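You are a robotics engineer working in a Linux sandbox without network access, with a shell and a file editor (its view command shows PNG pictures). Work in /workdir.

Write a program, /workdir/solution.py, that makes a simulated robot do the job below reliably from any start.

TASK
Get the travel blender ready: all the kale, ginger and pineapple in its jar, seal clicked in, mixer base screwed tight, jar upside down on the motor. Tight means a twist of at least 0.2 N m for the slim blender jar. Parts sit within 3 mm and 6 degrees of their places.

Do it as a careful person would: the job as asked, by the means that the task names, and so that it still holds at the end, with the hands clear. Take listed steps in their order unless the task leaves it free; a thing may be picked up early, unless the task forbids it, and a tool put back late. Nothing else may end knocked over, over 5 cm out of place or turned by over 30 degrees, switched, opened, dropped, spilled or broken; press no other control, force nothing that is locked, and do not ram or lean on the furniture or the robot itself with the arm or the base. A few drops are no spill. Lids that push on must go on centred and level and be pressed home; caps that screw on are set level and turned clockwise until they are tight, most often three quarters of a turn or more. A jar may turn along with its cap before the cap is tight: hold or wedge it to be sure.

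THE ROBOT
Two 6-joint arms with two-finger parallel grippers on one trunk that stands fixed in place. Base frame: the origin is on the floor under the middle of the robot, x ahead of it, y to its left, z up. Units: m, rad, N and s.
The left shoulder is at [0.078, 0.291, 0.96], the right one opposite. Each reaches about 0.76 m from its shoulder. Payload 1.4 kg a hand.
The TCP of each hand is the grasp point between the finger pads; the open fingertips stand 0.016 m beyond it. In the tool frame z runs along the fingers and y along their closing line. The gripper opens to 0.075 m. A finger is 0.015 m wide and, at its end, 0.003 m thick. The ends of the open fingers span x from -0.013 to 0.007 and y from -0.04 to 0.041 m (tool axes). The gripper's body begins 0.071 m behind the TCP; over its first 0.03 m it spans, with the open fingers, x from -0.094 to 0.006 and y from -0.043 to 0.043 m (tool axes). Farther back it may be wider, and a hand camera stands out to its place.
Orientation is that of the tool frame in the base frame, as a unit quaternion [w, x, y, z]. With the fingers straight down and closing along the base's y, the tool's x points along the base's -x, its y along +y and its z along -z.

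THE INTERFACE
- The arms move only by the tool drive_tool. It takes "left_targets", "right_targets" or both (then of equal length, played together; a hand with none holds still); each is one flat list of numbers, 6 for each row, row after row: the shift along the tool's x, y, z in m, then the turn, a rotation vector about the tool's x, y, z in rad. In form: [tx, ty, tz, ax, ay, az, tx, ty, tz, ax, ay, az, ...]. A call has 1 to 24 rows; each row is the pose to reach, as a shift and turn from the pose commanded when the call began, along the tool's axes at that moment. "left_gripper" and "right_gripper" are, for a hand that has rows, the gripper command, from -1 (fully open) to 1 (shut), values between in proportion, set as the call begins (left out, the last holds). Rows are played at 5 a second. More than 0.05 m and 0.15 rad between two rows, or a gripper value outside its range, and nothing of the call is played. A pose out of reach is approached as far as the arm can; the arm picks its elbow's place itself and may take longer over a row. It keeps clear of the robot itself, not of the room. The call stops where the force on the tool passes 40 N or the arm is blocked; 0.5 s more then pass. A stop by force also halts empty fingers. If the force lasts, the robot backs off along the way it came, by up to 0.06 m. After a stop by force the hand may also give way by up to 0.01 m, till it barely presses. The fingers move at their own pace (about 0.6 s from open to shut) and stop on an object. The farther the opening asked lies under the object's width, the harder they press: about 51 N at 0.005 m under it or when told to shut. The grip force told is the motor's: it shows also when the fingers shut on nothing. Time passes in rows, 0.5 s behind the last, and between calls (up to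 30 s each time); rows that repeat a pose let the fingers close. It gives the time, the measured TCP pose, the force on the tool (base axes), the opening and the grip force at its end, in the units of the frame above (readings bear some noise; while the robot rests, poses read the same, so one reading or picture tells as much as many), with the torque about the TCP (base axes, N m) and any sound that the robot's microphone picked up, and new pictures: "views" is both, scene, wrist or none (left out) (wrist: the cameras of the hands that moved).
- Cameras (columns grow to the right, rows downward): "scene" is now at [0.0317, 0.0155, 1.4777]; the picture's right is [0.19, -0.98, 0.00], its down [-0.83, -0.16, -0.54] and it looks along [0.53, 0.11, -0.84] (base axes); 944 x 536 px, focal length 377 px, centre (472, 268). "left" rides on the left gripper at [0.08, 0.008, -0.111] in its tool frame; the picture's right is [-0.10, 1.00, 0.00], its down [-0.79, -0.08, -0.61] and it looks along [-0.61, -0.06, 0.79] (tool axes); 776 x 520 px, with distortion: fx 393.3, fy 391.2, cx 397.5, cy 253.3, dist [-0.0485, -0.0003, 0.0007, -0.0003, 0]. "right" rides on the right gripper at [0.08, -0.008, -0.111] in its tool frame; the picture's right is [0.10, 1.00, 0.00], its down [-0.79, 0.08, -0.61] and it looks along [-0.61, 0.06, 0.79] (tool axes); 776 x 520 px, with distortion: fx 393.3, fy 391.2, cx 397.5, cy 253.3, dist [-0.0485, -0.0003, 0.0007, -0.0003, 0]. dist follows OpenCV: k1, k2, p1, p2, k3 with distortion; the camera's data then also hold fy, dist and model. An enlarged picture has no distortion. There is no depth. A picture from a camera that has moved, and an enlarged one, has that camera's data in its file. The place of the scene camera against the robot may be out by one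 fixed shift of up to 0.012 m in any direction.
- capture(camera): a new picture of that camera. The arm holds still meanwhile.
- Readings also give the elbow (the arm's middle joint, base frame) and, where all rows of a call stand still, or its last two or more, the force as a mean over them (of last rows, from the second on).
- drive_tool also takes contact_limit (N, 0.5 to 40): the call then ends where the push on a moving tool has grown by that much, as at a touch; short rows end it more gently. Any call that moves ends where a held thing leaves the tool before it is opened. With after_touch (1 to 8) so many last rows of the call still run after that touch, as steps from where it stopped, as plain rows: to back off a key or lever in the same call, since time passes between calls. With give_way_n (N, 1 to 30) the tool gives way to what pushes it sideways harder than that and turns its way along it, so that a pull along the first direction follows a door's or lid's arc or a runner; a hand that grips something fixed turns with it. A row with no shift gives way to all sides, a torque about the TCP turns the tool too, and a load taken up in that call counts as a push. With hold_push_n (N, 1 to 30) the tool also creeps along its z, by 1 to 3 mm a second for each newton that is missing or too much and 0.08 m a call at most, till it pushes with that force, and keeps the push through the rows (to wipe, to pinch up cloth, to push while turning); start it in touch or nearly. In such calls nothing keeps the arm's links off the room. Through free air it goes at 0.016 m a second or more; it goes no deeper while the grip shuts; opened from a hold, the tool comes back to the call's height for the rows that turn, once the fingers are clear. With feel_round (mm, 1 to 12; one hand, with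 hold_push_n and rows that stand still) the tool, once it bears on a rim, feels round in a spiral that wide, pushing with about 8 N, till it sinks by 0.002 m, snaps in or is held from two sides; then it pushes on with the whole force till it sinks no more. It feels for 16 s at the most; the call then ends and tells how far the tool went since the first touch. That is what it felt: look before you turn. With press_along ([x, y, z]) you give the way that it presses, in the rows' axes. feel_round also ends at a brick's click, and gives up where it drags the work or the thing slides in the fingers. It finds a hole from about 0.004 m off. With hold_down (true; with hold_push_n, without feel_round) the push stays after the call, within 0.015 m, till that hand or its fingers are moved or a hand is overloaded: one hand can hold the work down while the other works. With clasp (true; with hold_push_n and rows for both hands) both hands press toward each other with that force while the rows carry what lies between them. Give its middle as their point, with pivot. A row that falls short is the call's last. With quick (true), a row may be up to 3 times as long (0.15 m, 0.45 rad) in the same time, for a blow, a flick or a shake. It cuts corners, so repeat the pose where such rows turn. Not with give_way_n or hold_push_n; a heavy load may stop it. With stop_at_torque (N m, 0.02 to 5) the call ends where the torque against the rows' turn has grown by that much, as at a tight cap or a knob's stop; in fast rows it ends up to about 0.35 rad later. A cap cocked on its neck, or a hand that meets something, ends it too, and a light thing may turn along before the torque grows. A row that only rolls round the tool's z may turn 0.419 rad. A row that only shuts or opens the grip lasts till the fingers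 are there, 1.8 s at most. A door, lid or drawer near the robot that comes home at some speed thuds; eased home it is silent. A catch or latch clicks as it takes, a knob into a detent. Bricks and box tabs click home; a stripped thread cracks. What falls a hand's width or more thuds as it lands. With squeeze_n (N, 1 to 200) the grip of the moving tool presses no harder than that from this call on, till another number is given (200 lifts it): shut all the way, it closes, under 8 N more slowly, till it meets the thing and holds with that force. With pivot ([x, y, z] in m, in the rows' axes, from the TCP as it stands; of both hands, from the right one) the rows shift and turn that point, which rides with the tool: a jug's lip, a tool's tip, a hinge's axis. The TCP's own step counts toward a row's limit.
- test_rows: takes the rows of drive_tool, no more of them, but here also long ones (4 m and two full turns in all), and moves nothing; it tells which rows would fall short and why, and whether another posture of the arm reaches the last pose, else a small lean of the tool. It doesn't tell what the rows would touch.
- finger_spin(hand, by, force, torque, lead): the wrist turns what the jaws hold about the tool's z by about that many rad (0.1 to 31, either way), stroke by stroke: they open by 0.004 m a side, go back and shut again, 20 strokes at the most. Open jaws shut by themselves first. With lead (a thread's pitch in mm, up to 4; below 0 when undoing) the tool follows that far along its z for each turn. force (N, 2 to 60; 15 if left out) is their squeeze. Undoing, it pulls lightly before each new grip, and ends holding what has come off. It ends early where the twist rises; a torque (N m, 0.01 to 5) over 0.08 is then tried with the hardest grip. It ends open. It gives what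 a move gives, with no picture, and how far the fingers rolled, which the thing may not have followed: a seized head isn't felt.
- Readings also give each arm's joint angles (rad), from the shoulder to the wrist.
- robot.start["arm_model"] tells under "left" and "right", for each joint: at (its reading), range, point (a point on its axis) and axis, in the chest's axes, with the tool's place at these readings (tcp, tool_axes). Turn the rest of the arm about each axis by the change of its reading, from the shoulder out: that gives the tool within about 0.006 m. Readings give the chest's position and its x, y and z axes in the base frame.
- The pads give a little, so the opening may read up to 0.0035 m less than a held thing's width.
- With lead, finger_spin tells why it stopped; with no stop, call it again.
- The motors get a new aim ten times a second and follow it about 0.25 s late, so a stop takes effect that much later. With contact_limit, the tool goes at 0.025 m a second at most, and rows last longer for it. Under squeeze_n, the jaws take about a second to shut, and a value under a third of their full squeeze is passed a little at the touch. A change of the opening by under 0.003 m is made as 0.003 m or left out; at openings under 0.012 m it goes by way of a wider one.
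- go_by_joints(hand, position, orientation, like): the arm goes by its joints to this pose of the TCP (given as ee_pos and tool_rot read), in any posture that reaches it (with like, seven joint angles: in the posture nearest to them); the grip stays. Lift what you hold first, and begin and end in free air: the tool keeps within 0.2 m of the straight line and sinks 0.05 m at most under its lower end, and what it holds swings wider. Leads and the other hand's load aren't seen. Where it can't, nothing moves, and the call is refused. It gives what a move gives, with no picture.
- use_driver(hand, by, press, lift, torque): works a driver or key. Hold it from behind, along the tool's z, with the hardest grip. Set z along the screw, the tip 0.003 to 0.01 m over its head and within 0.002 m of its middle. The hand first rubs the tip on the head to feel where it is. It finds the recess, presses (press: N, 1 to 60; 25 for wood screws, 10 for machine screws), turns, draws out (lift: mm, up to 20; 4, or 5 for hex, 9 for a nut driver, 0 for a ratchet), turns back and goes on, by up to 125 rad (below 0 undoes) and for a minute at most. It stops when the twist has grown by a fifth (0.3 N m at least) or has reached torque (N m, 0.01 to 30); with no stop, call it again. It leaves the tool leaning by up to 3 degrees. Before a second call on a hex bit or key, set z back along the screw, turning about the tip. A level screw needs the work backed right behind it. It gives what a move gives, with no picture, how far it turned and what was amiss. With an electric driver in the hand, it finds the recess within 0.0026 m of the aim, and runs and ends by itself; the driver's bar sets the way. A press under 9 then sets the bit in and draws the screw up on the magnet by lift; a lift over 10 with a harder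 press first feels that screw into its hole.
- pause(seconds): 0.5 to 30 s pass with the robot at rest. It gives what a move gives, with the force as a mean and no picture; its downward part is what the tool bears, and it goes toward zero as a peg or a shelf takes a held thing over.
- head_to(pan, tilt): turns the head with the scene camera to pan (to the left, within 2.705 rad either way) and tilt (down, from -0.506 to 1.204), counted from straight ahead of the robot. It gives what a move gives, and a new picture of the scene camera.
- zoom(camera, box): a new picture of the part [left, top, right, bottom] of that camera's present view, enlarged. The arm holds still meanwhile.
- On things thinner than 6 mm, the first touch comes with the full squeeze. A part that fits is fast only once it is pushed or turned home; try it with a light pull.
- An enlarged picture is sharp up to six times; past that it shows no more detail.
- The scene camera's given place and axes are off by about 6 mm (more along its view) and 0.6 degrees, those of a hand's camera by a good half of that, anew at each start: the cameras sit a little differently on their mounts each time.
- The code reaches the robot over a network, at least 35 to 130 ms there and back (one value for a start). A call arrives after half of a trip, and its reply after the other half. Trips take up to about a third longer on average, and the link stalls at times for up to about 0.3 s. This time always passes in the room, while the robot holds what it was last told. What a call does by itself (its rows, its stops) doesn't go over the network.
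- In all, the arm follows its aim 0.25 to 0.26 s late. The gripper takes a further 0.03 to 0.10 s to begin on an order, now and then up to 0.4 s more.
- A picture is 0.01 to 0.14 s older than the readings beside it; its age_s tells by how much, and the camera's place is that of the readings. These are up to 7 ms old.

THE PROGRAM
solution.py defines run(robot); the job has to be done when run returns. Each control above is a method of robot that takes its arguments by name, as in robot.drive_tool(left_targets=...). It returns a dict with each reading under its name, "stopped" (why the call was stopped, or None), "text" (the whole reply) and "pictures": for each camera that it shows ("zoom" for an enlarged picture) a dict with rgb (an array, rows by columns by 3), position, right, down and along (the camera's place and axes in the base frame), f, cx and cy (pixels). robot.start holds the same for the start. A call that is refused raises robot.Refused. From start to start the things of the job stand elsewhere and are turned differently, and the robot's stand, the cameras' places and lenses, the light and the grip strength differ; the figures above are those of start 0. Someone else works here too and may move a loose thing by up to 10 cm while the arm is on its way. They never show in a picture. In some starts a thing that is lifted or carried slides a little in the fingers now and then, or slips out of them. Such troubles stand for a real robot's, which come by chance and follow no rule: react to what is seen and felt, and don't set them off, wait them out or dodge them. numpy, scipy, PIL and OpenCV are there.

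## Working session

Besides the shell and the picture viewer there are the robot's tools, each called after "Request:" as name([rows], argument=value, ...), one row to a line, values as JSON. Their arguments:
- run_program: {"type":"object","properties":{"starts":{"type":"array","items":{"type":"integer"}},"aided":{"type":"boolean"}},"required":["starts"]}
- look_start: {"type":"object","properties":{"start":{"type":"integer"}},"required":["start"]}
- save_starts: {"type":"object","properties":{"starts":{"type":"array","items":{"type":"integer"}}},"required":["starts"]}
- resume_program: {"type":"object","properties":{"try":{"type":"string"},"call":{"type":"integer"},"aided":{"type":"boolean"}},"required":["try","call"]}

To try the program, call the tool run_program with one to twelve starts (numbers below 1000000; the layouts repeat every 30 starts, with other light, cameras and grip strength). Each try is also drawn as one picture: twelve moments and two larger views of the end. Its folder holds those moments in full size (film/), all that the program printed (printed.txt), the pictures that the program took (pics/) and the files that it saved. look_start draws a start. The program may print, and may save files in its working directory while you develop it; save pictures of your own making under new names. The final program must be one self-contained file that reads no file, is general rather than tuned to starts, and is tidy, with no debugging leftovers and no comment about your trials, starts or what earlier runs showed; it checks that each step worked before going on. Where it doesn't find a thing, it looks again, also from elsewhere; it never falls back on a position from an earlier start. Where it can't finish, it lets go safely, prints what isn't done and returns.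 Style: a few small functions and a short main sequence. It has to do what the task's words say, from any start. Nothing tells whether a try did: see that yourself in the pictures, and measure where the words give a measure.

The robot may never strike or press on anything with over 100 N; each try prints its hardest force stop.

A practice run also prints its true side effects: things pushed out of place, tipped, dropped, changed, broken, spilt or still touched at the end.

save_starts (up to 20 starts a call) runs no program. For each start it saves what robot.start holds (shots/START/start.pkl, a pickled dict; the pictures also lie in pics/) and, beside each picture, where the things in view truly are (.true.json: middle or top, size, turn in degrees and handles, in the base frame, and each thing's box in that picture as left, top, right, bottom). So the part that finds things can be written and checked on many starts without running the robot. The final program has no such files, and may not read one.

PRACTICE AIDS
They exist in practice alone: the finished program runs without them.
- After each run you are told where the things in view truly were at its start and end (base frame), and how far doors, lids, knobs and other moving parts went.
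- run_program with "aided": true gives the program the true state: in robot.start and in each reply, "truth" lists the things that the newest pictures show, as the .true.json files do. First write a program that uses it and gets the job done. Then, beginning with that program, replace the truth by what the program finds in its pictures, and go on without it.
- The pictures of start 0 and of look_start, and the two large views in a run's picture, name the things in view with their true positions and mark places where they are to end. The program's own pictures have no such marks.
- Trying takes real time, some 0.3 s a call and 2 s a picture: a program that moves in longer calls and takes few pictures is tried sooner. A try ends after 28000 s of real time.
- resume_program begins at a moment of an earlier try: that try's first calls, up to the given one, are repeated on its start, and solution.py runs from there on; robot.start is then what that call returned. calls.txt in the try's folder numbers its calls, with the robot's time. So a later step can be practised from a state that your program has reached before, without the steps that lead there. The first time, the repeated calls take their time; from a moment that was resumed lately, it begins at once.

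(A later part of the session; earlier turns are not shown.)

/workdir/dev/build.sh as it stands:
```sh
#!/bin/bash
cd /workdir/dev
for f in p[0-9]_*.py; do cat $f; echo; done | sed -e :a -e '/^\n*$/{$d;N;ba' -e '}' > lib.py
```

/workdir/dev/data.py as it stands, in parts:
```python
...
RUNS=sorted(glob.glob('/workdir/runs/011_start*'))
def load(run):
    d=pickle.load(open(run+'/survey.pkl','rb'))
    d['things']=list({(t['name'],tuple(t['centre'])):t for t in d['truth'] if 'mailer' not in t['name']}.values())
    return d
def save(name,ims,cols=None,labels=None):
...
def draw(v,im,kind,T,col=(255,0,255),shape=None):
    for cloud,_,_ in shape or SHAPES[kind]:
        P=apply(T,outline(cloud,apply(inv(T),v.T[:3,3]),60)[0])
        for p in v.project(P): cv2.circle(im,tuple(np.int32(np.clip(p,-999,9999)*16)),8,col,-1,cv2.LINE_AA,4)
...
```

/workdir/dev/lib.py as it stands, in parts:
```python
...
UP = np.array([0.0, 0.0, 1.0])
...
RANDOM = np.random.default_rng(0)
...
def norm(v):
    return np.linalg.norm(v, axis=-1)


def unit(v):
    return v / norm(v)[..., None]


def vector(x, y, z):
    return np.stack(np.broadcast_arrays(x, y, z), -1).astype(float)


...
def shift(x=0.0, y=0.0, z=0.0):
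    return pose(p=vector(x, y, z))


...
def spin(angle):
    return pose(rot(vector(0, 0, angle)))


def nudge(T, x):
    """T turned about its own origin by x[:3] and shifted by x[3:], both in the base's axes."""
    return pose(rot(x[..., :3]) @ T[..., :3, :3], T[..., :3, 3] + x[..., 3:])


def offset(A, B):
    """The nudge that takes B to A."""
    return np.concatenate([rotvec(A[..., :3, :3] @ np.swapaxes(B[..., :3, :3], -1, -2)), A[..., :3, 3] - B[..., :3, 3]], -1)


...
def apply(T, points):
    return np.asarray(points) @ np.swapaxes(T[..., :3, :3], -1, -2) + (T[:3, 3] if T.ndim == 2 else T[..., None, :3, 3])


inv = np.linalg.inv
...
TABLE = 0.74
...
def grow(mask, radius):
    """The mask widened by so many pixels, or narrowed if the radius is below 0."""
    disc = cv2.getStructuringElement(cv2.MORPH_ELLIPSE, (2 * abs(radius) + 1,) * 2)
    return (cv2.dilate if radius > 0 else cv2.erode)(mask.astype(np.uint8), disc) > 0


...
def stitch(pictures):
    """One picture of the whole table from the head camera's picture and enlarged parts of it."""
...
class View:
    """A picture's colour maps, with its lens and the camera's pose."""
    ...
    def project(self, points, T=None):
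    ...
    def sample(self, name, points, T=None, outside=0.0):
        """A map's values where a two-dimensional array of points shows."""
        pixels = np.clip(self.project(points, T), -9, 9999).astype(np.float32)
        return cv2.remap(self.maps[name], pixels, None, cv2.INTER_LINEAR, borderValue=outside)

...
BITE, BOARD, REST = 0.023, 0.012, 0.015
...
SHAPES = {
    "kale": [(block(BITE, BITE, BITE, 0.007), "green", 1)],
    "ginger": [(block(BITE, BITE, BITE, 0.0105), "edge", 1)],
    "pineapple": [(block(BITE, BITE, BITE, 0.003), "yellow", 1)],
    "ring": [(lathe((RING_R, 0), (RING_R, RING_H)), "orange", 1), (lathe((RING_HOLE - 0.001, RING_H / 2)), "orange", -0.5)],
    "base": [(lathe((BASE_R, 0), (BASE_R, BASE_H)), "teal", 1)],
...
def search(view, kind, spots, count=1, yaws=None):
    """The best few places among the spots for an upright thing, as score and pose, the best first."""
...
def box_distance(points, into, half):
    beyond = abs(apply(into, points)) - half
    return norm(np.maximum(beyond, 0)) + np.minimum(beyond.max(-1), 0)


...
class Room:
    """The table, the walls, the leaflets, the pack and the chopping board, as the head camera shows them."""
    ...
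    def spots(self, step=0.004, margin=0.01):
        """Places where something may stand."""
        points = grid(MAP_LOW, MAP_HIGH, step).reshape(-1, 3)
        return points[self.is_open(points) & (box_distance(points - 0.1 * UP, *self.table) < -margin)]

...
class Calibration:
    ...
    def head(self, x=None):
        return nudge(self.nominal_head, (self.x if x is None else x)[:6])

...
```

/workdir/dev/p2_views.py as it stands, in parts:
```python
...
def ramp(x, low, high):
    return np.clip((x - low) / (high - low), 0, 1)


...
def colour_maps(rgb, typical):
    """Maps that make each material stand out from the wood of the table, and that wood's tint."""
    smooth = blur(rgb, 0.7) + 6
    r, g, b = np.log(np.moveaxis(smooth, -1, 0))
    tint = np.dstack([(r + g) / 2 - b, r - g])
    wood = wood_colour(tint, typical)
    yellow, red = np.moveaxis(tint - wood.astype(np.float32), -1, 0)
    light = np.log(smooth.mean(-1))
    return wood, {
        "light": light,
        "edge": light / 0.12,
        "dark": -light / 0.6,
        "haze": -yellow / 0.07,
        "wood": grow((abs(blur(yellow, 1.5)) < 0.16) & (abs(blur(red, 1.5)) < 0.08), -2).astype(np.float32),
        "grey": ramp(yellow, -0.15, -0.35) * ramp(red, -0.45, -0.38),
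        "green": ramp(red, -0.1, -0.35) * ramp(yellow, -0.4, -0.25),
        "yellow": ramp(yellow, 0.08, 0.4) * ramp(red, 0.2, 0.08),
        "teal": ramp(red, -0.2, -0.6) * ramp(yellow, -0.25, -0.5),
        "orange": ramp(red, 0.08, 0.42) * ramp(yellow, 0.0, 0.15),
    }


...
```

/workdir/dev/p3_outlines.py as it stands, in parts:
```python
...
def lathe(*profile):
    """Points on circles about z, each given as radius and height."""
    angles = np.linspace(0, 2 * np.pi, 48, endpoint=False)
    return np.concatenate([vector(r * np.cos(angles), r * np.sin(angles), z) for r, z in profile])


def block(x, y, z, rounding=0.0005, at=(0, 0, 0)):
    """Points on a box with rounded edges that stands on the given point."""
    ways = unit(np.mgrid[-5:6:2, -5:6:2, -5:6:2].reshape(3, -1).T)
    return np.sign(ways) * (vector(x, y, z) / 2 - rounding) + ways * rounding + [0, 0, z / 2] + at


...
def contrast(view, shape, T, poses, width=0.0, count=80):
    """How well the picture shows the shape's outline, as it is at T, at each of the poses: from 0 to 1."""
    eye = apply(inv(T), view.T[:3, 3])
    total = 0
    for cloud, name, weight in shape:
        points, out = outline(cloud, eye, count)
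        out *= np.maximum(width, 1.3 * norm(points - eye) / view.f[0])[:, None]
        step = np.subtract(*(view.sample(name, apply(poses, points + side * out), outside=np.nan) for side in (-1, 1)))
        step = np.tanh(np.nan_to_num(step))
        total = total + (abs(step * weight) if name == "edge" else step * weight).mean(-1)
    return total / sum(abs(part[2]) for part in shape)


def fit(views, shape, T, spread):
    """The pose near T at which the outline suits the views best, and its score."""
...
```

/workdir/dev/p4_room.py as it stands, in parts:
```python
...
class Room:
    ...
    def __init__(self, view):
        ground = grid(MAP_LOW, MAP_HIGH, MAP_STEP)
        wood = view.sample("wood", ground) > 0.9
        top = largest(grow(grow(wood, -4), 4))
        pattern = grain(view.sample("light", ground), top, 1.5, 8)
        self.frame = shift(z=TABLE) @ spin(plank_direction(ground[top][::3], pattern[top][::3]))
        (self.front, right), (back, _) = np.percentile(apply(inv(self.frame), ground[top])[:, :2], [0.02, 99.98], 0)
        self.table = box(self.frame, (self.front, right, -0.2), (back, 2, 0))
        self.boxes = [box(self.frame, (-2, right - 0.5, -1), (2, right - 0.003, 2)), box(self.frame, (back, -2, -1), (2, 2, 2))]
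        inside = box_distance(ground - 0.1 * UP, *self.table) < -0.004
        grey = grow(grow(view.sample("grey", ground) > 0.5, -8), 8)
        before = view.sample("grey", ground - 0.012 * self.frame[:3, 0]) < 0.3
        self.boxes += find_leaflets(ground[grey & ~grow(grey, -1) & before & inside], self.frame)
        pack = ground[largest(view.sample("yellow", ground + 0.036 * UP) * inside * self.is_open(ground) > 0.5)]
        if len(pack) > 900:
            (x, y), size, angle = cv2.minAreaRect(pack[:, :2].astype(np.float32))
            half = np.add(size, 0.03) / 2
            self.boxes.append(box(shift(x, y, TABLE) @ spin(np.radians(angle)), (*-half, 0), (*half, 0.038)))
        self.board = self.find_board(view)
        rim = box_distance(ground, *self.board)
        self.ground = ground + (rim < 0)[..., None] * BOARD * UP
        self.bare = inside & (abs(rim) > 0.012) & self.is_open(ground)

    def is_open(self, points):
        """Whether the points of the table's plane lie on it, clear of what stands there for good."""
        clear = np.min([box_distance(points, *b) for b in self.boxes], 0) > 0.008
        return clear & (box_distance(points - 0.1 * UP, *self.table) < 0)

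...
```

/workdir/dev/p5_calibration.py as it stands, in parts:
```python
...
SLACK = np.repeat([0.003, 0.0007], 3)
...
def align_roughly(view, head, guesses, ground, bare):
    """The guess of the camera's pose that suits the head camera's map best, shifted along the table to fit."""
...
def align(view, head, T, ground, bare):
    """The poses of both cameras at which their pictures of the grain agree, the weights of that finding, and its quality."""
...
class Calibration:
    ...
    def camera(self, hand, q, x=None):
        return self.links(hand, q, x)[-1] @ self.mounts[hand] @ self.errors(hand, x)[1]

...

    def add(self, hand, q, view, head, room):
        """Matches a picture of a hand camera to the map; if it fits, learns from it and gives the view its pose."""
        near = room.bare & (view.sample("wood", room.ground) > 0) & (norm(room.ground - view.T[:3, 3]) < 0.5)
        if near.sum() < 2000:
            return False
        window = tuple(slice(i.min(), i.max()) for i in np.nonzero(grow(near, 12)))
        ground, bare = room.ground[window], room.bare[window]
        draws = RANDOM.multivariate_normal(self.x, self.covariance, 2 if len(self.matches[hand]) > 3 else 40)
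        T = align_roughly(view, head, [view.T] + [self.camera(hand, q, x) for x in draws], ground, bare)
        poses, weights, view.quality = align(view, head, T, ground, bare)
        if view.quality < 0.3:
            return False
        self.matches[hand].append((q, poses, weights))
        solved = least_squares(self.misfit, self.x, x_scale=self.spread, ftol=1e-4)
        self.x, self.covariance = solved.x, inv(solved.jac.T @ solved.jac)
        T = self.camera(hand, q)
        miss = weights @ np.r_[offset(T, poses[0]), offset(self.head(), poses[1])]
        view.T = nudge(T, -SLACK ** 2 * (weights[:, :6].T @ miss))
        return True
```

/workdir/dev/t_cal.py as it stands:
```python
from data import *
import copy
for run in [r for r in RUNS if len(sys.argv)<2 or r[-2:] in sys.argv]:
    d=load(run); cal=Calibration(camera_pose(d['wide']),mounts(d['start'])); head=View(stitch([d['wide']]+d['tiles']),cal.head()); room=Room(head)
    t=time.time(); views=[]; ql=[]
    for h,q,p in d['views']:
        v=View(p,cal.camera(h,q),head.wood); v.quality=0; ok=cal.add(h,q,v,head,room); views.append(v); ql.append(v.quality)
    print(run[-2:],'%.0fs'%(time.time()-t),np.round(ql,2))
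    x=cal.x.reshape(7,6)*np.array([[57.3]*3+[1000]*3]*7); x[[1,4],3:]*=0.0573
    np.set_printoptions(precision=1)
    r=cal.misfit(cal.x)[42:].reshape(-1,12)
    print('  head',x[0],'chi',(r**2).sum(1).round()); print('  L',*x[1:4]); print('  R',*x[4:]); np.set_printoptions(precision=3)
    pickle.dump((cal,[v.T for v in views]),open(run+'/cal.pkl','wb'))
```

```bash
cd /workdir/dev; export OMP_NUM_THREADS=1 OPENBLAS_NUM_THREADS=1; (python3 t_cal.py 62 64 73 80 > /tmp/a.txt &  python3 t_cal.py 82 86 89 > /tmp/b.txt; wait); cat /tmp/a.txt /tmp/b.txt
cat > t_find.py <<'E'
from data import *
KEY={'kale':'kale','ginger':'nub','pineapple':'pineapple','ring':'seal','base':'mixer','jar':'jar','motor':'motor'}
N={'kale':3,'pineapple':3}
for run in [r for r in RUNS if len(sys.argv)<2 or r[-2:] in sys.argv]:
    d=load(run); cal,Ts=pickle.load(open(run+'/cal.pkl','rb')); head=View(stitch([d['wide']]+d['tiles']),cal.head()); room=Room(head)
    t=time.time(); spots=room.spots(); spots[:,2]+=BOARD*(box_distance(spots,*room.board)<0); print(run[-2:],end=' ')
    for k in KEY:
        f=search(head,k,spots+(k=='ring')*REST*UP,N.get(k,1)+1); tr=np.array([t['centre'] for t in d['things'] if KEY[k] in t['name']]).reshape(-1,3)
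        print(k[:2],end=' ')
        for s,T in f[:N.get(k,1)]:
            e=(T[:2,3]-tr[:,:2])*1000; e=e[norm(e).argmin()] if len(e) else (0,0); print('%.2f(%.1f,%.1f)'%(s,*e),end='')
        print('/%.2f'%(f[N.get(k,1)][0] if len(f)>N.get(k,1) else 0),end=' ')
    print('%.0fs'%(time.time()-t))
E
python3 t_find.py
```

```text
62 23s [0.66 0.68 0.68 0.55 0.66 0.6  0.66 0.68 0.66 0.61 0.62 0.6  0.65 0.6  0.56 0.67]
  head [ -0.5   0.1   0.5  -0.1   3.3 -13.3] chi [ 6.  2.  6.  4.  6.  4.  7.  3.  5.  5.  1.  5. 11.  3.  2.  2.]
  L [-1.   0.3  0.3  1.9 -1.1  0.9] [-0.3  0.1  0.2 -4.3  2.4  0.3] [ 0.2 -0.1  0.   1.2  1.3 -2. ]
  R [-0.4  0.5  0.2 -0.3 -2.4  0.2] [ 0.1 -0.2 -0.1 -0.8  3.1 -0.3] [-0.2 -0.2 -0.  -1.2 -1.7 -0.6]
64 21s [0.58 0.63 0.64 0.67 0.67 0.65 0.6  0.71 0.67 0.69 0.68 0.61 0.67 0.63 0.62 0.67]
  head [ 0.3 -0.2  0.5 14.6  5.4  1.5] chi [3. 5. 2. 1. 5. 6. 6. 1. 2. 1. 4. 2. 3. 4. 3. 1.]
  L [-0.2  0.2  0.2 -1.9  1.2 -0.3] [-0.1 -0.  -0.   0.6  3.5  1.1] [ 0.1 -0.2  0.   0.2  0.1 -1. ]
  R [ 0.1  0.2 -0.2 -3.7 -1.5 -0.6] [-0.3 -0.2 -0.2  3.1  0.5  0.3] [-0.3 -0.2  0.  -1.9 -0.7 -0.4]
73 20s [0.14 0.65 0.65 0.54 0.63 0.6  0.54 0.54 0.46 0.59 0.55 0.53 0.58 0.57 0.57 0.6 ]
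  head [  0.3   0.4   0.1   2.7  -4.5 -15.1] chi [4. 2. 2. 3. 7. 7. 0. 7. 5. 3. 3. 4. 2. 4. 1.]
  L [-1.3  0.7 -0.1  2.  -1.7 -0.3] [-0.2 -0.3 -0.2 -0.9  3.9 -3.9] [-0.  -0.1  0.1  1.1  0.5  0.1]
  R [ 0.8  0.7 -0.4 -0.3  0.9 -1.9] [-0.2 -0.1 -0.2  2.   0.3  0.1] [-0.1 -0.1  0.  -1.4  0.  -1.1]
80 21s [0.65 0.66 0.64 0.61 0.64 0.69 0.65 0.71 0.67 0.68 0.68 0.66 0.65 0.66 0.66 0.69]
  head [ -0.1  -0.1   0.3   3.3   0.8 -17.9] chi [3. 5. 1. 3. 5. 5. 6. 1. 8. 2. 2. 0. 2. 3. 2. 1.]
  L [-1.2  0.3  0.1  1.5 -2.6 -1.1] [-0.2  0.1  0.2 -1.7  0.6 -6.3] [ 0.1 -0.1  0.   1.2  1.4 -1.8]
  R [ 0.3  0.4 -0.1 -0.1  0.2 -0.5] [-0.2  0.   0.  -1.6  1.2  1.7] [-0.1 -0.1  0.  -1.5 -1.5 -1.1]
82 24s [0.55 0.63 0.59 0.62 0.62 0.59 0.63 0.6  0.61 0.57 0.58 0.56 0.57 0.67 0.63 0.62]
  head [ 0.   0.3 -1.6 -2.3  2.8 -9.2] chi [3. 1. 3. 1. 4. 5. 5. 5. 7. 2. 2. 3. 6. 4. 2. 6.]
  L [ 1.4  0.5  0.2 -2.  -0.1 -5.5] [-0.3  0.3  0.3  3.4 -1.2 -0.1] [ 0.3 -0.3 -0.1 -4.6 -2.6 -0.6]
  R [-1.9  0.6  0.3  4.6 -0.4 -3.5] [ 0.3 -0.2 -0.2 -1.8 -1.4 -3.9] [-0.  -0.1 -0.1  4.8  2.3 -1.1]
86 21s [0.64 0.61 0.63 0.56 0.63 0.64 0.59 0.67 0.69 0.68 0.69 0.66 0.67 0.65 0.59 0.7 ]
  head [ 0.   0.2  0.   7.4  6.4 -6.3] chi [ 4.  4.  5.  3.  9. 13.  5.  3.  2.  3.  3.  0.  8.  5.  4.  3.]
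  L [-0.7  0.5  0.4 -0.  -0.1 -2.7] [-0.2 -0.4 -0.2  1.1  0.5  1.6] [-0.  -0.3  0.   0.3 -0.2 -2.6]
  R [ 0.6  0.5 -0.5 -0.6  1.2  2.7] [-0.3 -0.2 -0.1  0.8  3.2 -4. ] [-0.2 -0.2  0.  -1.1 -0.6  0.6]
89 21s [0.63 0.66 0.67 0.64 0.69 0.65 0.66 0.7  0.62 0.65 0.66 0.65 0.61 0.61 0.63 0.63]
  head [ -0.1  -0.   -1.    9.2   5.1 -10.4] chi [ 1. 22.  1.  5.  4.  4.  2.  1.  6.  4.  1.  1.  3.  6.  4.  1.]
  L [ 0.8  0.5 -0.3 -2.8 -0.9  2.9] [ 0.3  0.2  0.   0.9  4.6 -2.5] [ 0.1 -0.1 -0.  -3.5  2.4 -1. ]
  R [-1.3  0.7 -0.6  2.4 -0.1  0.1] [-0.2 -0.  -0.2  4.5 -0.  -0.3] [-0.1 -0.1 -0.1  2.5 -2.9 -2.9]
60 ka 0.56(11.5,5.2)0.39(11.8,4.0)0.36(10.8,5.0)/0.23 gi 0.87(99.5,42.8)/0.85 pi 0.66(7.1,6.2)0.45(12.5,6.3)0.39(4.1,5.8)/0.25 ri 0.47(10.3,11.4)/0.11 ba 0.38(12.5,7.9)/0.20 ja 0.53(9.8,10.6)/0.35 mo 0.34(5.5,7.2)/0.14 3s
62 ka 0.54(-8.3,4.8)0.37(-6.5,3.8)0.34(-3.4,0.7)/0.16 gi 0.90(-286.0,91.2)/0.81 pi 0.60(-7.3,4.3)0.45(-6.8,7.6)0.35(-4.3,6.0)/0.25 ri 0.48(-4.7,5.8)/0.09 ba 0.40(-5.4,3.6)/0.25 ja 0.47(-4.7,3.8)/0.46 mo 0.34(-9.8,4.7)/0.23 3s
64 ka 0.38(6.3,5.0)0.38(6.3,4.9)0.37(9.3,3.6)/0.36 gi 0.90(51.2,-121.0)/0.83 pi 0.55(5.9,3.1)0.34(12.4,5.3)0.27(15.2,15.2)/0.25 ri 0.45(9.8,8.6)/0.06 ba 0.37(11.6,6.7)/0.19 ja 0.52(10.5,8.2)/0.45 mo 0.32(5.7,6.0)/0.17 3s
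69 ka 0.66(1.1,3.5)0.66(1.1,3.5)0.38(2.9,5.7)/0.35 gi 0.87(16.6,236.0)/0.86 pi 0.30(-1.2,7.2)0.28(1.3,2.4)0.25(3.5,5.9)/0.24 ri 0.45(5.9,9.0)/0.07 ba 0.38(5.2,7.9)/0.19 ja 0.42(-132.3,-88.2)/0.36 mo 0.33(-0.5,5.2)/0.15 3s
73 ka 0.44(1.8,1.6)0.41(-3.2,3.9)0.37(-2.6,4.3)/0.19 gi 0.90(-239.1,-261.5)/0.84 pi 0.34(-0.3,0.1)0.22(-0.8,-0.8)0.22(-0.8,-0.4)/0.21 ri 0.52(1.7,3.2)/0.07 ba 0.43(1.7,1.4)/0.18 ja 0.43(2.2,4.5)/0.41 mo 0.32(-3.0,4.7)/0.29 3s
78 ka 0.52(4.6,3.2)0.42(3.6,3.4)0.42(6.6,3.7)/0.15 gi 0.92(132.4,-523.1)/0.90 pi 0.65(5.0,1.9)0.30(8.8,4.5)0.27(4.3,3.5)/0.27 ri 0.54(6.7,4.6)/0.06 ba 0.35(6.7,5.9)/0.17 ja 0.45(5.6,3.5)/0.37 mo 0.31(2.9,6.5)/0.19 4s
80 ka 0.65(-3.5,1.1)0.63(-2.6,0.5)0.38(-4.1,-0.4)/0.19 gi 0.92(224.4,-143.6)/0.86 pi 0.39(-3.0,1.0)0.27(-2.6,-1.5)0.26(-1.6,1.9)/0.14 ri 0.46(-2.5,1.9)/0.06 ba 0.48(-0.5,1.5)/0.17 ja 0.63(-1.7,2.3)/0.41 mo 0.32(-6.1,0.7)/0.32 3s
82 ka 0.52(-11.7,-6.3)0.36(-0.5,-8.6)0.35(-3.8,-12.2)/0.18 gi 0.84(189.4,128.1)/0.82 pi 0.54(-6.1,-10.7)0.25(12.2,-8.7)0.24(-7.1,-7.3)/0.21 ri 0.49(-19.1,-6.2)/0.05 ba 0.38(-14.1,-5.5)/0.22 ja 0.46(-13.6,-8.7)/0.43 mo 0.30(-13.7,-9.0)/0.15 3s
86 ka 0.54(-1.5,4.1)0.46(-0.3,5.6)0.32(2.0,1.9)/0.23 gi 0.89(487.6,-2.5)/0.85 pi 0.43(1.4,3.5)0.32(3.4,4.6)0.24(2.3,6.4)/0.15 ri 0.41(2.3,5.1)/0.07 ba 0.38(2.3,6.3)/0.18 ja 0.43(3.7,4.6)/0.42 mo 0.33(-2.2,4.1)/0.19 3s
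89 ka 0.62(6.2,-9.9)0.61(9.0,-5.5)0.43(3.7,-8.6)/0.17 gi 0.90(-165.1,464.2)/0.84 pi 0.30(2.4,-9.0)0.25(6.1,-6.3)0.20(3.0,-9.4)/0.18 ri 0.44(-2.5,-12.9)/0.05 ba 0.42(3.8,-4.6)/0.06 ja 0.58(1.6,-12.6)/0.36 mo 0.31(0.3,-12.0)/0.17 3s
```

```bash
cd /workdir/dev; rm ../pics/a.png; cat >> data.py <<'E'
KEY={'kale':'kale','ginger':'nub','pineapple':'pineapple','ring':'seal','base':'mixer','jar':'jar','motor':'motor'}
def crop(v,kind,T,size=260,shape=None,name=None,r=None):
    import copy
    sh=shape or SHAPES[kind]; uv=v.project(apply(T,np.concatenate([c for c,_,_ in sh]))); c=(uv.min(0)+uv.max(0))/2; r=r or (uv.max(0)-uv.min(0)).max()*0.56+6; k=size/2/r
    src=v.rgb if name is None else np.dstack([np.clip(v.maps[name]*(170 if name not in('haze',) else 40)+(0 if name!='haze' else 50),0,255).astype(np.uint8)]*3)
    M=np.c_[k*np.eye(2),size/2-k*c]; im=np.clip(cv2.warpAffine(src,M,(size,size),flags=cv2.INTER_CUBIC)*1.5,0,255).astype(np.uint8)
    w=copy.copy(v); w.f=v.f*k; w.centre=v.centre*k+M[:,2]; draw(w,im,kind,T,shape=sh); return im
E
python3 - <<'E'
from data import *
ims=[]
for run in [RUNS[0]]:
    d=load(run); cal,Ts=pickle.load(open(run+'/cal.pkl','rb')); head=View(stitch([d['wide']]+d['tiles']),cal.head()); room=Room(head)
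    spots=room.spots(); F={k:search(head,k,spots+(k=='ring')*REST*UP)[0][1] for k in KEY}
    ims+=[crop(head,k,F[k]) for k in KEY]+[crop(head,k,F[k],name=SHAPES[k][0][1]) for k in KEY]
save('a',ims,7)
E
```

```text
(no output)
```

View /workdir/pics/a.png

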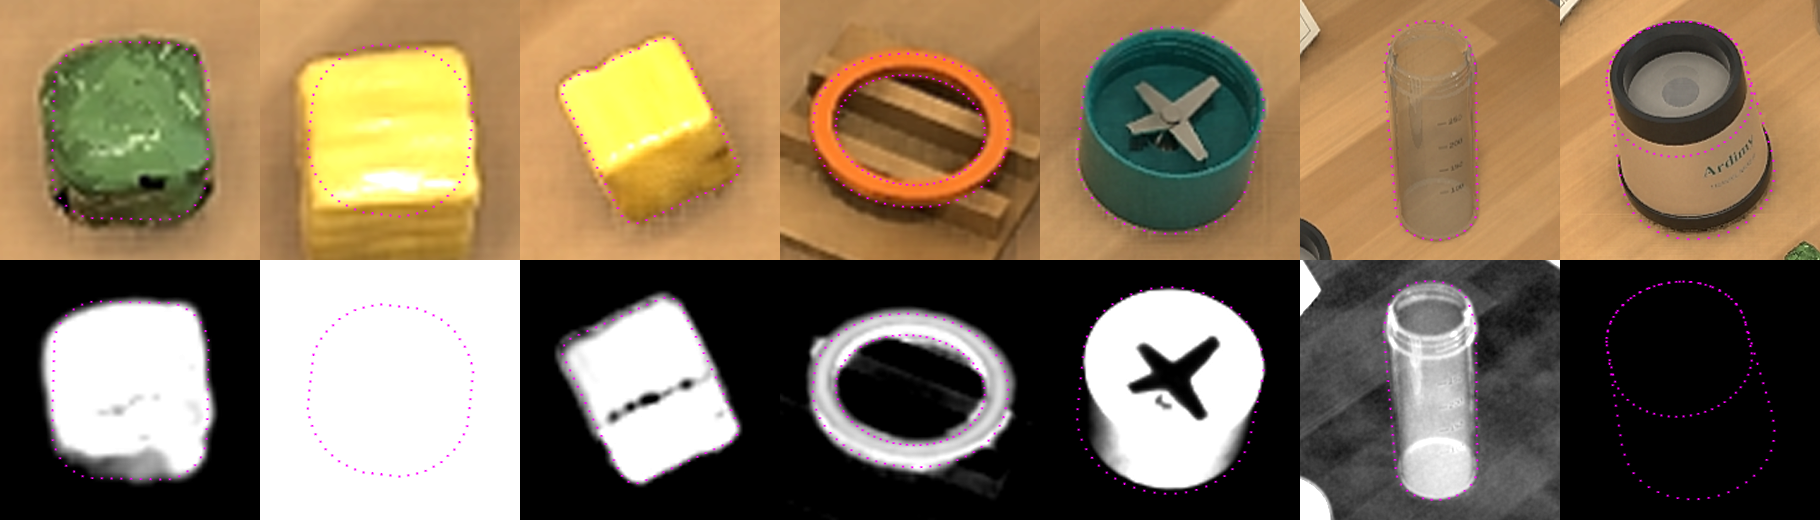

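```bash
cd /workdir/dev; rm ../pics/a.png; cat >> data.py <<'E'
def calibrated(run):
    d=load(run); cal,Ts=pickle.load(open(run+'/cal.pkl','rb')); head=View(stitch([d['wide']]+d['tiles']),cal.head())
    return d,cal,head,[View(p,T,head.wood) for (h,q,p),T in zip(d['views'],Ts)]
E
cat > t_prof.py <<'E'
from data import *
def profile(views,p,R,Z,n=90):
    a=np.linspace(0,2*np.pi,n,endpoint=False); tot=0; cnt=0
    P=vector(R[None,:,None]*np.cos(a),R[None,:,None]*np.sin(a),Z[:,None,None])+p
    tang=vector(-np.sin(a),np.cos(a),0)
    for v in views:
        ray=P-v.T[:3,3]; out=unit(np.cross(tang,ray))*(norm(ray)/v.f[0]*0.8)[...,None]
        s=[v.sample('light',(P+k*out).reshape(-1,n,3),outside=np.nan) for k in (-1,1)]
        e=np.tanh(abs(s[0]-s[1])/0.15); tot=tot+np.nansum(e,1); cnt=cnt+np.isfinite(e).sum(1)
    return (tot/cnt).reshape(len(Z),len(R))
ims=[]
for k,top,rr in (('motor',0.11,(0.0,0.055)),('base',0.045,(0.0,0.04)),('ring',0.025,(0.01,0.035)),('jar',0.165,(0.015,0.04))):
  acc=0
  for run in [RUNS[1],RUNS[2],RUNS[7]]:
    d,cal,head,views=calibrated(run); room=Room(head)
    T=search(head,k,room.spots()+(k=='ring')*REST*UP)[0][1]; p=T[:3,3].copy(); p[2]=TABLE
    vs=[v for v in views if (abs(v.project(p+top/2*UP)-[388,200])<[330,170]).all()]+[head]
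    R,Z=np.arange(*rr,0.0005),np.arange(0,top,0.0005)
    f=lambda x:-np.sum(np.sort(profile(vs,p+[*x,0],R[::2],Z[::2],30).ravel())[-30:])
    from scipy.optimize import minimize
    x=minimize(f,[0,0],method='Nelder-Mead',options=dict(initial_simplex=[[0,0],[.002,0],[0,.002]],xatol=1e-4,fatol=1)).x
    print(k,len(vs),x*1000); acc=acc+profile(vs,p+[*x,0],R,Z)
  from scipy.ndimage import maximum_filter
  I=np.argwhere(acc==maximum_filter(acc,5)); I=I[np.argsort(-acc[tuple(I.T)])][:9]
  print('  ',[(round(R[j]*1000,1).item(),round(Z[i]*1000,1).item(),round(acc[i,j].item()/3,2)) for i,j in I])
  ims.append(cv2.resize((acc-acc.min())/np.ptp(acc)*255,None,fx=2,fy=2)[::-1])
save('a',ims)
E
python3 t_prof.py
```

```text
motor 14 [ 1.195 -2.806]
motor 16 [ 0.857 -2.829]
motor 17 [3.975 0.725]
   [(36.0, 104.0, 0.62), (35.5, 79.5, 0.61), (25.0, 89.5, 0.55), (30.0, 99.0, 0.54), (46.0, 1.5, 0.49), (47.5, 4.0, 0.49), (47.5, 19.5, 0.48), (40.0, 92.0, 0.42), (11.5, 109.5, 0.39)]
base 16 [-2.296  2.759]
base 14 [-7.231  5.062]
base 10 [1.004 0.96 ]
   [(0.0, 25.0, 0.63), (0.0, 27.0, 0.62), (0.0, 32.5, 0.61), (0.0, 30.5, 0.6), (27.5, 38.5, 0.53), (27.5, 37.0, 0.53), (4.5, 36.0, 0.53), (7.0, 31.5, 0.53), (7.5, 40.5, 0.53)]
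ring 17 [ 2.219 -1.444]
ring 12 [-13.539  -0.23 ]
ring 6 [ 12.504 -15.375]
   [(17.0, 8.0, 0.61), (10.0, 13.0, 0.6), (11.5, 4.0, 0.6), (20.5, 16.5, 0.57), (24.0, 0.5, 0.55), (14.5, 20.5, 0.54), (14.5, 16.5, 0.54), (27.0, 16.0, 0.51), (12.5, 23.0, 0.51)]
jar 15 [-1.754 -1.638]
jar 15 [-3.252 -3.702]
jar 9 [-1.398  0.727]
   [(30.5, 3.0, 0.3), (27.0, 155.0, 0.27), (22.5, 155.5, 0.24), (23.0, 151.5, 0.24), (27.0, 149.0, 0.24), (24.5, 142.0, 0.24), (27.0, 135.5, 0.24), (27.5, 141.0, 0.24), (27.0, 144.0, 0.24)]
```

View /workdir/pics/a.png

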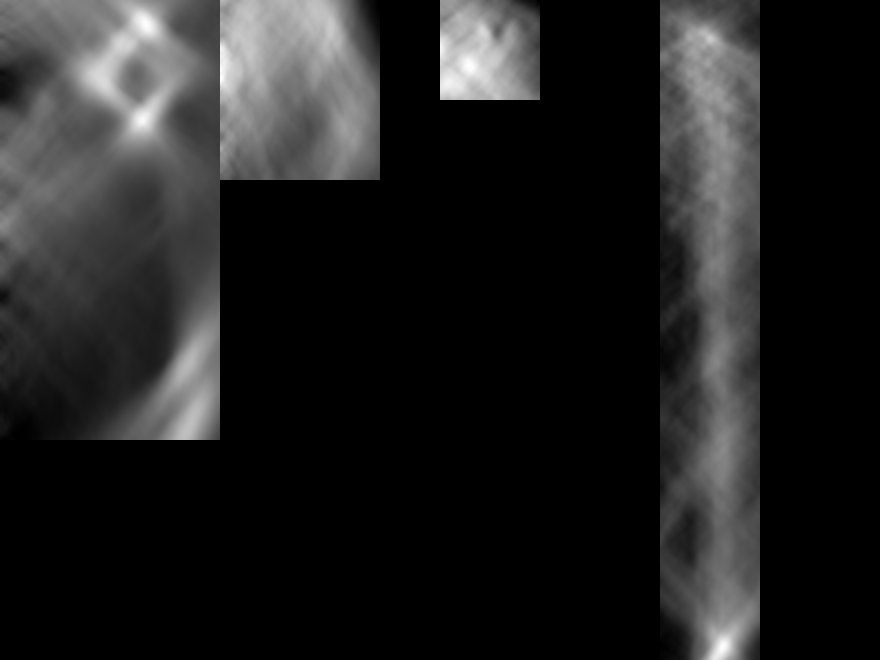

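```bash
cd /workdir/dev; rm ../pics/a.png; python3 - <<'E'
s=open('p2_views.py').read()
a=s.index('        "green":'); b=s.index('    }\n',a)
s=s[:a]+'''        "green": 2 * ramp(red, -0.05, -0.3) * ramp(yellow, -0.45, -0.3),
        "yellow": 2 * ramp(yellow, 0.05, 0.35) * ramp(red, 0.2, 0.08),
        "teal": 2 * ramp(red, -0.03, -0.35) * ramp(yellow, -0.1, -0.3),
        "orange": 2 * ramp(red, 0.12, 0.45) * ramp(yellow, 0.0, 0.15),
'''+s[b:]
s=s.replace('"dark": -light / 0.6','"dark": -light / 0.4')
open('p2_views.py','w').write(s)
s=open('p3_outlines.py').read()
s=s.replace("1.3 * norm(points","1.8 * norm(points")
open('p3_outlines.py','w').write(s)
s=open('p4_room.py').read()
s=s.replace("self.is_open(ground) > 0.5)]","self.is_open(ground) > 1)]")
open('p4_room.py','w').write(s)
E
./build.sh; cat > t_dims.py <<'E'
from data import *
from scipy.optimize import minimize
M={'motor':(lambda a:[(lathe((a[0],a[1]),(a[2],0.102)),'dark',1),(lathe((a[3],0),(a[3],a[4]),(a[2],0.102)),'dark',1)],[.039,.082,.038,.048,.008]),
   'base':(lambda a:[(lathe((a[0],0),(a[1],a[2])),'teal',1),(lathe((a[0],0),(a[1],a[2])),'dark',1)],[.03,.03,.036]),
   'ring':(lambda a:[(lathe((a[0],0),(a[0],.004)),'orange',1),(lathe((a[1],0.002)),'orange',-1)],[.026,.02]),
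   'jar':(lambda a:[(lathe((a[0],0.001),(a[0],a[1]),(a[2],0.155)),'haze',1)],[.03,.137,.026]),
   'kale':(lambda a:[(block(a[0],a[0],a[0],a[1]),'green',1)],[.023,.007]),
   'pineapple':(lambda a:[(block(a[0],a[0],a[0],a[1]),'yellow',1)],[.023,.003])}
ims=[]
for run in [RUNS[1],RUNS[2],RUNS[7]]:
    d,cal,head,views=calibrated(run); room=Room(head)
    for k,(mk,a0) in M.items():
        T=search(head,k,room.spots()+(k=='ring')*REST*UP)[0][1]; top=SHAPES[k][0][0][:,2].max(); p=T[:3,3]
        vs=[v for v in views if (abs(v.project(p+top/2*UP)-[388,130])<[330,100]).all()]+[head]
        if k in('kale','pineapple'): T=max((fit(vs,SHAPES[k],T@spin(a),[0,0,.2,.002,.002,0]) for a in (0,.5,1)),key=lambda f:f[0])[1]
        x=np.r_[0,0,a0]
        for w in (0.002,0.001,0):
            f=lambda x:-np.mean([contrast(v,mk(x[2:]),shift(*x[:2])@T,(shift(*x[:2])@T)[None],w) for v in vs])
            r=minimize(f,x,method='Nelder-Mead',options=dict(initial_simplex=x+np.r_[np.zeros((1,len(x))),np.eye(len(x))]*0.001,xatol=5e-5,fatol=1)); x=r.x
        print(k,len(vs),'%.2f'%-r.fun,(x*1000).round(1))
        if run==RUNS[1]: ims+=[crop(v,k,shift(*x[:2])@T,shape=mk(x[2:]),size=300) for v in (vs[-1],vs[0])]
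save('a',ims,6)
E
python3 t_dims.py | sort
```

```text
base 12 0.64 [-2.9 -4.1 28.8 29.5 36.7]
base 6 0.55 [-0.1  2.5 28.1 29.1 38.1]
base 7 0.71 [-9.3 -4.5 26.9 29.6 37.6]
jar 4 0.30 [ -2.7   0.4  25.  141.2  28. ]
jar 8 0.31 [ -6.3  -3.8  26.8 144.1  28.8]
jar 8 0.45 [ -5.   -1.6  23.  144.8  28.8]
kale 3 0.92 [ 0.3  0.5 21.8  5.6]
kale 5 0.73 [ 0.   0.1 22.6  6.1]
kale 7 0.55 [-0.1  0.1 25.   9.9]
motor 12 0.45 [ 4.   0.9 38.2 83.  37.4 47.6 23.3]
motor 12 0.69 [ 3.4  0.7 39.2 82.2 36.4 48.3 16.7]
motor 7 0.67 [ 3.  -0.1 38.5 81.4 37.  48.6 10.3]
pineapple 14 0.45 [-0.6 -0.2 25.2  6.5]
pineapple 3 0.80 [ 0.3  0.6 23.   1.9]
pineapple 3 0.87 [ 0.2  0.5 23.   2.2]
ring 12 0.61 [-2.1 -4.8 26.9 19. ]
ring 3 0.59 [ 0.3  0.7 26.9 19.1]
ring 6 0.71 [-4.3 -7.5 27.7 17.2]
```

View /workdir/pics/a.png

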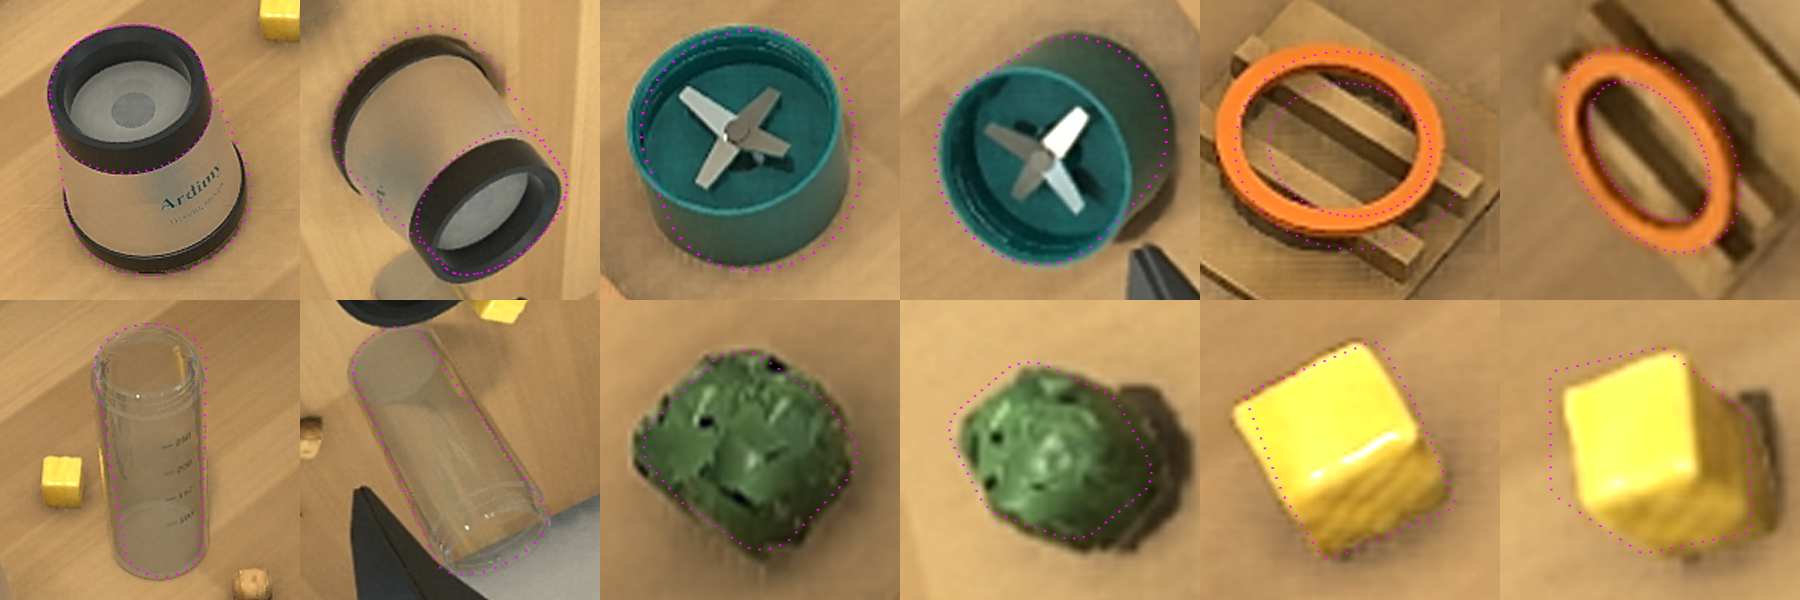

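```bash
cd /workdir/dev; python3 - <<'E'
s=open('p5_calibration.py').read()
a=s.index('    def add(')
s=s[:a]+'''    def add(self, hand, q, view, head, room):
        """Matches a picture of a hand camera to the head camera's map and, if it fits, learns from it."""
        near = room.bare & (view.sample("wood", room.ground) > 0) & (norm(room.ground - view.T[:3, 3]) < 0.5)
        if near.sum() < 2000:
            return
        window = tuple(slice(i.min(), i.max()) for i in np.nonzero(grow(near, 12)))
        ground, bare = room.ground[window], room.bare[window]
        draws = RANDOM.multivariate_normal(self.x, self.covariance, 2 if len(self.matches[hand]) > 3 else 40)
        T = align_roughly(view, head, [view.T] + [self.camera(hand, q, x) for x in draws], ground, bare)
        poses, weights, quality = align(view, head, T, ground, bare)
        if quality > 0.3:
            self.matches[hand].append((q, poses, weights))
            solved = least_squares(self.misfit, self.x, x_scale=self.spread, ftol=1e-4)
            self.x, self.covariance = solved.x, inv(solved.jac.T @ solved.jac)
            return self.matches[hand][-1]

    def matched_camera(self, hand, q, poses, weights):
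        """The camera's pose with what one match tells beyond the model."""
        T = self.camera(hand, q)
        miss = weights @ np.r_[offset(T, poses[0]), offset(self.head(), poses[1])]
        return nudge(T, -SLACK ** 2 * (weights[:, :6].T @ miss))
'''
open('p5_calibration.py','w').write(s)
s=open('t_cal.py').read()
s=s.replace("v.quality=0; ok=cal.add(h,q,v,head,room); views.append(v); ql.append(v.quality)","m=cal.add(h,q,v,head,room); views.append((h,q,m)); ql.append(m is not None)")
s=s.replace("(cal,[v.T for v in views])","(cal,views)").replace("np.round(ql,2)","sum(ql)")
open('t_cal.py','w').write(s)
s=open('data.py').read()
s=s.replace("[View(p,T,head.wood) for (h,q,p),T in zip(d['views'],Ts)]","[View(p,cal.matched_camera(h,*m) if m else cal.camera(h,q),head.wood) for (h,q,p),(_,_,m) in zip(d['views'],Ts)]")
open('data.py','w').write(s)
E
./build.sh; export OMP_NUM_THREADS=1 OPENBLAS_NUM_THREADS=1; (python3 t_cal.py 60 62 64 69 73 > /tmp/a.txt &  python3 t_cal.py 78 80 82 86 89 > /tmp/b.txt; wait); grep -v '^ ' /tmp/a.txt /tmp/b.txt | tr '\n' ' '; rm ../pics/a.png; python3 t_dims.py | sort
```

```text
/tmp/a.txt:60 19s 16 /tmp/a.txt:62 20s 16 /tmp/a.txt:64 22s 16 /tmp/a.txt:69 19s 16 /tmp/a.txt:73 20s 15 /tmp/b.txt:78 20s 16 /tmp/b.txt:80 21s 16 /tmp/b.txt:82 22s 16 /tmp/b.txt:86 20s 16 /tmp/b.txt:89 22s 16 base 12 0.78 [-1.7 -0.4 28.  29.4 36.2]
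base 7 0.78 [-1.2  0.4 28.4 29.4 35.5]
base 7 0.89 [-1.7  0.8 28.2 29.4 35.6]
jar 5 0.51 [ -1.7  -0.7  25.6 139.6  28. ]
jar 8 0.36 [ -3.5   0.4  26.1 139.8  29.1]
jar 8 0.50 [ -1.8   1.3  25.4 138.6  27.9]
kale 3 0.94 [-0.3 -0.6 24.4  9.5]
kale 6 0.94 [-0.1 -0.1 24.2  9. ]
kale 7 0.92 [-0.2  0.2 25.5 11.3]
motor 12 0.82 [ 4.1 -0.5 38.7 81.5 36.8 48.1 22.3]
motor 13 0.82 [ 3.8  1.3 38.8 81.  36.2 48.3 21.4]
motor 9 0.69 [ 2.9  0.7 38.9 80.4 36.8 48.5 21.5]
pineapple 11 0.93 [-0.1 -0.  23.2  2.8]
pineapple 3 0.93 [-0.3 -0.5 23.8  3.8]
pineapple 3 0.94 [-0.4 -0.5 24.2  4.1]
ring 12 0.84 [ 0.2  0.1 26.9 19.3]
ring 3 0.86 [ 0.2  0.3 27.  18.9]
ring 6 0.87 [-0.4  0.6 27.  17.9]
```

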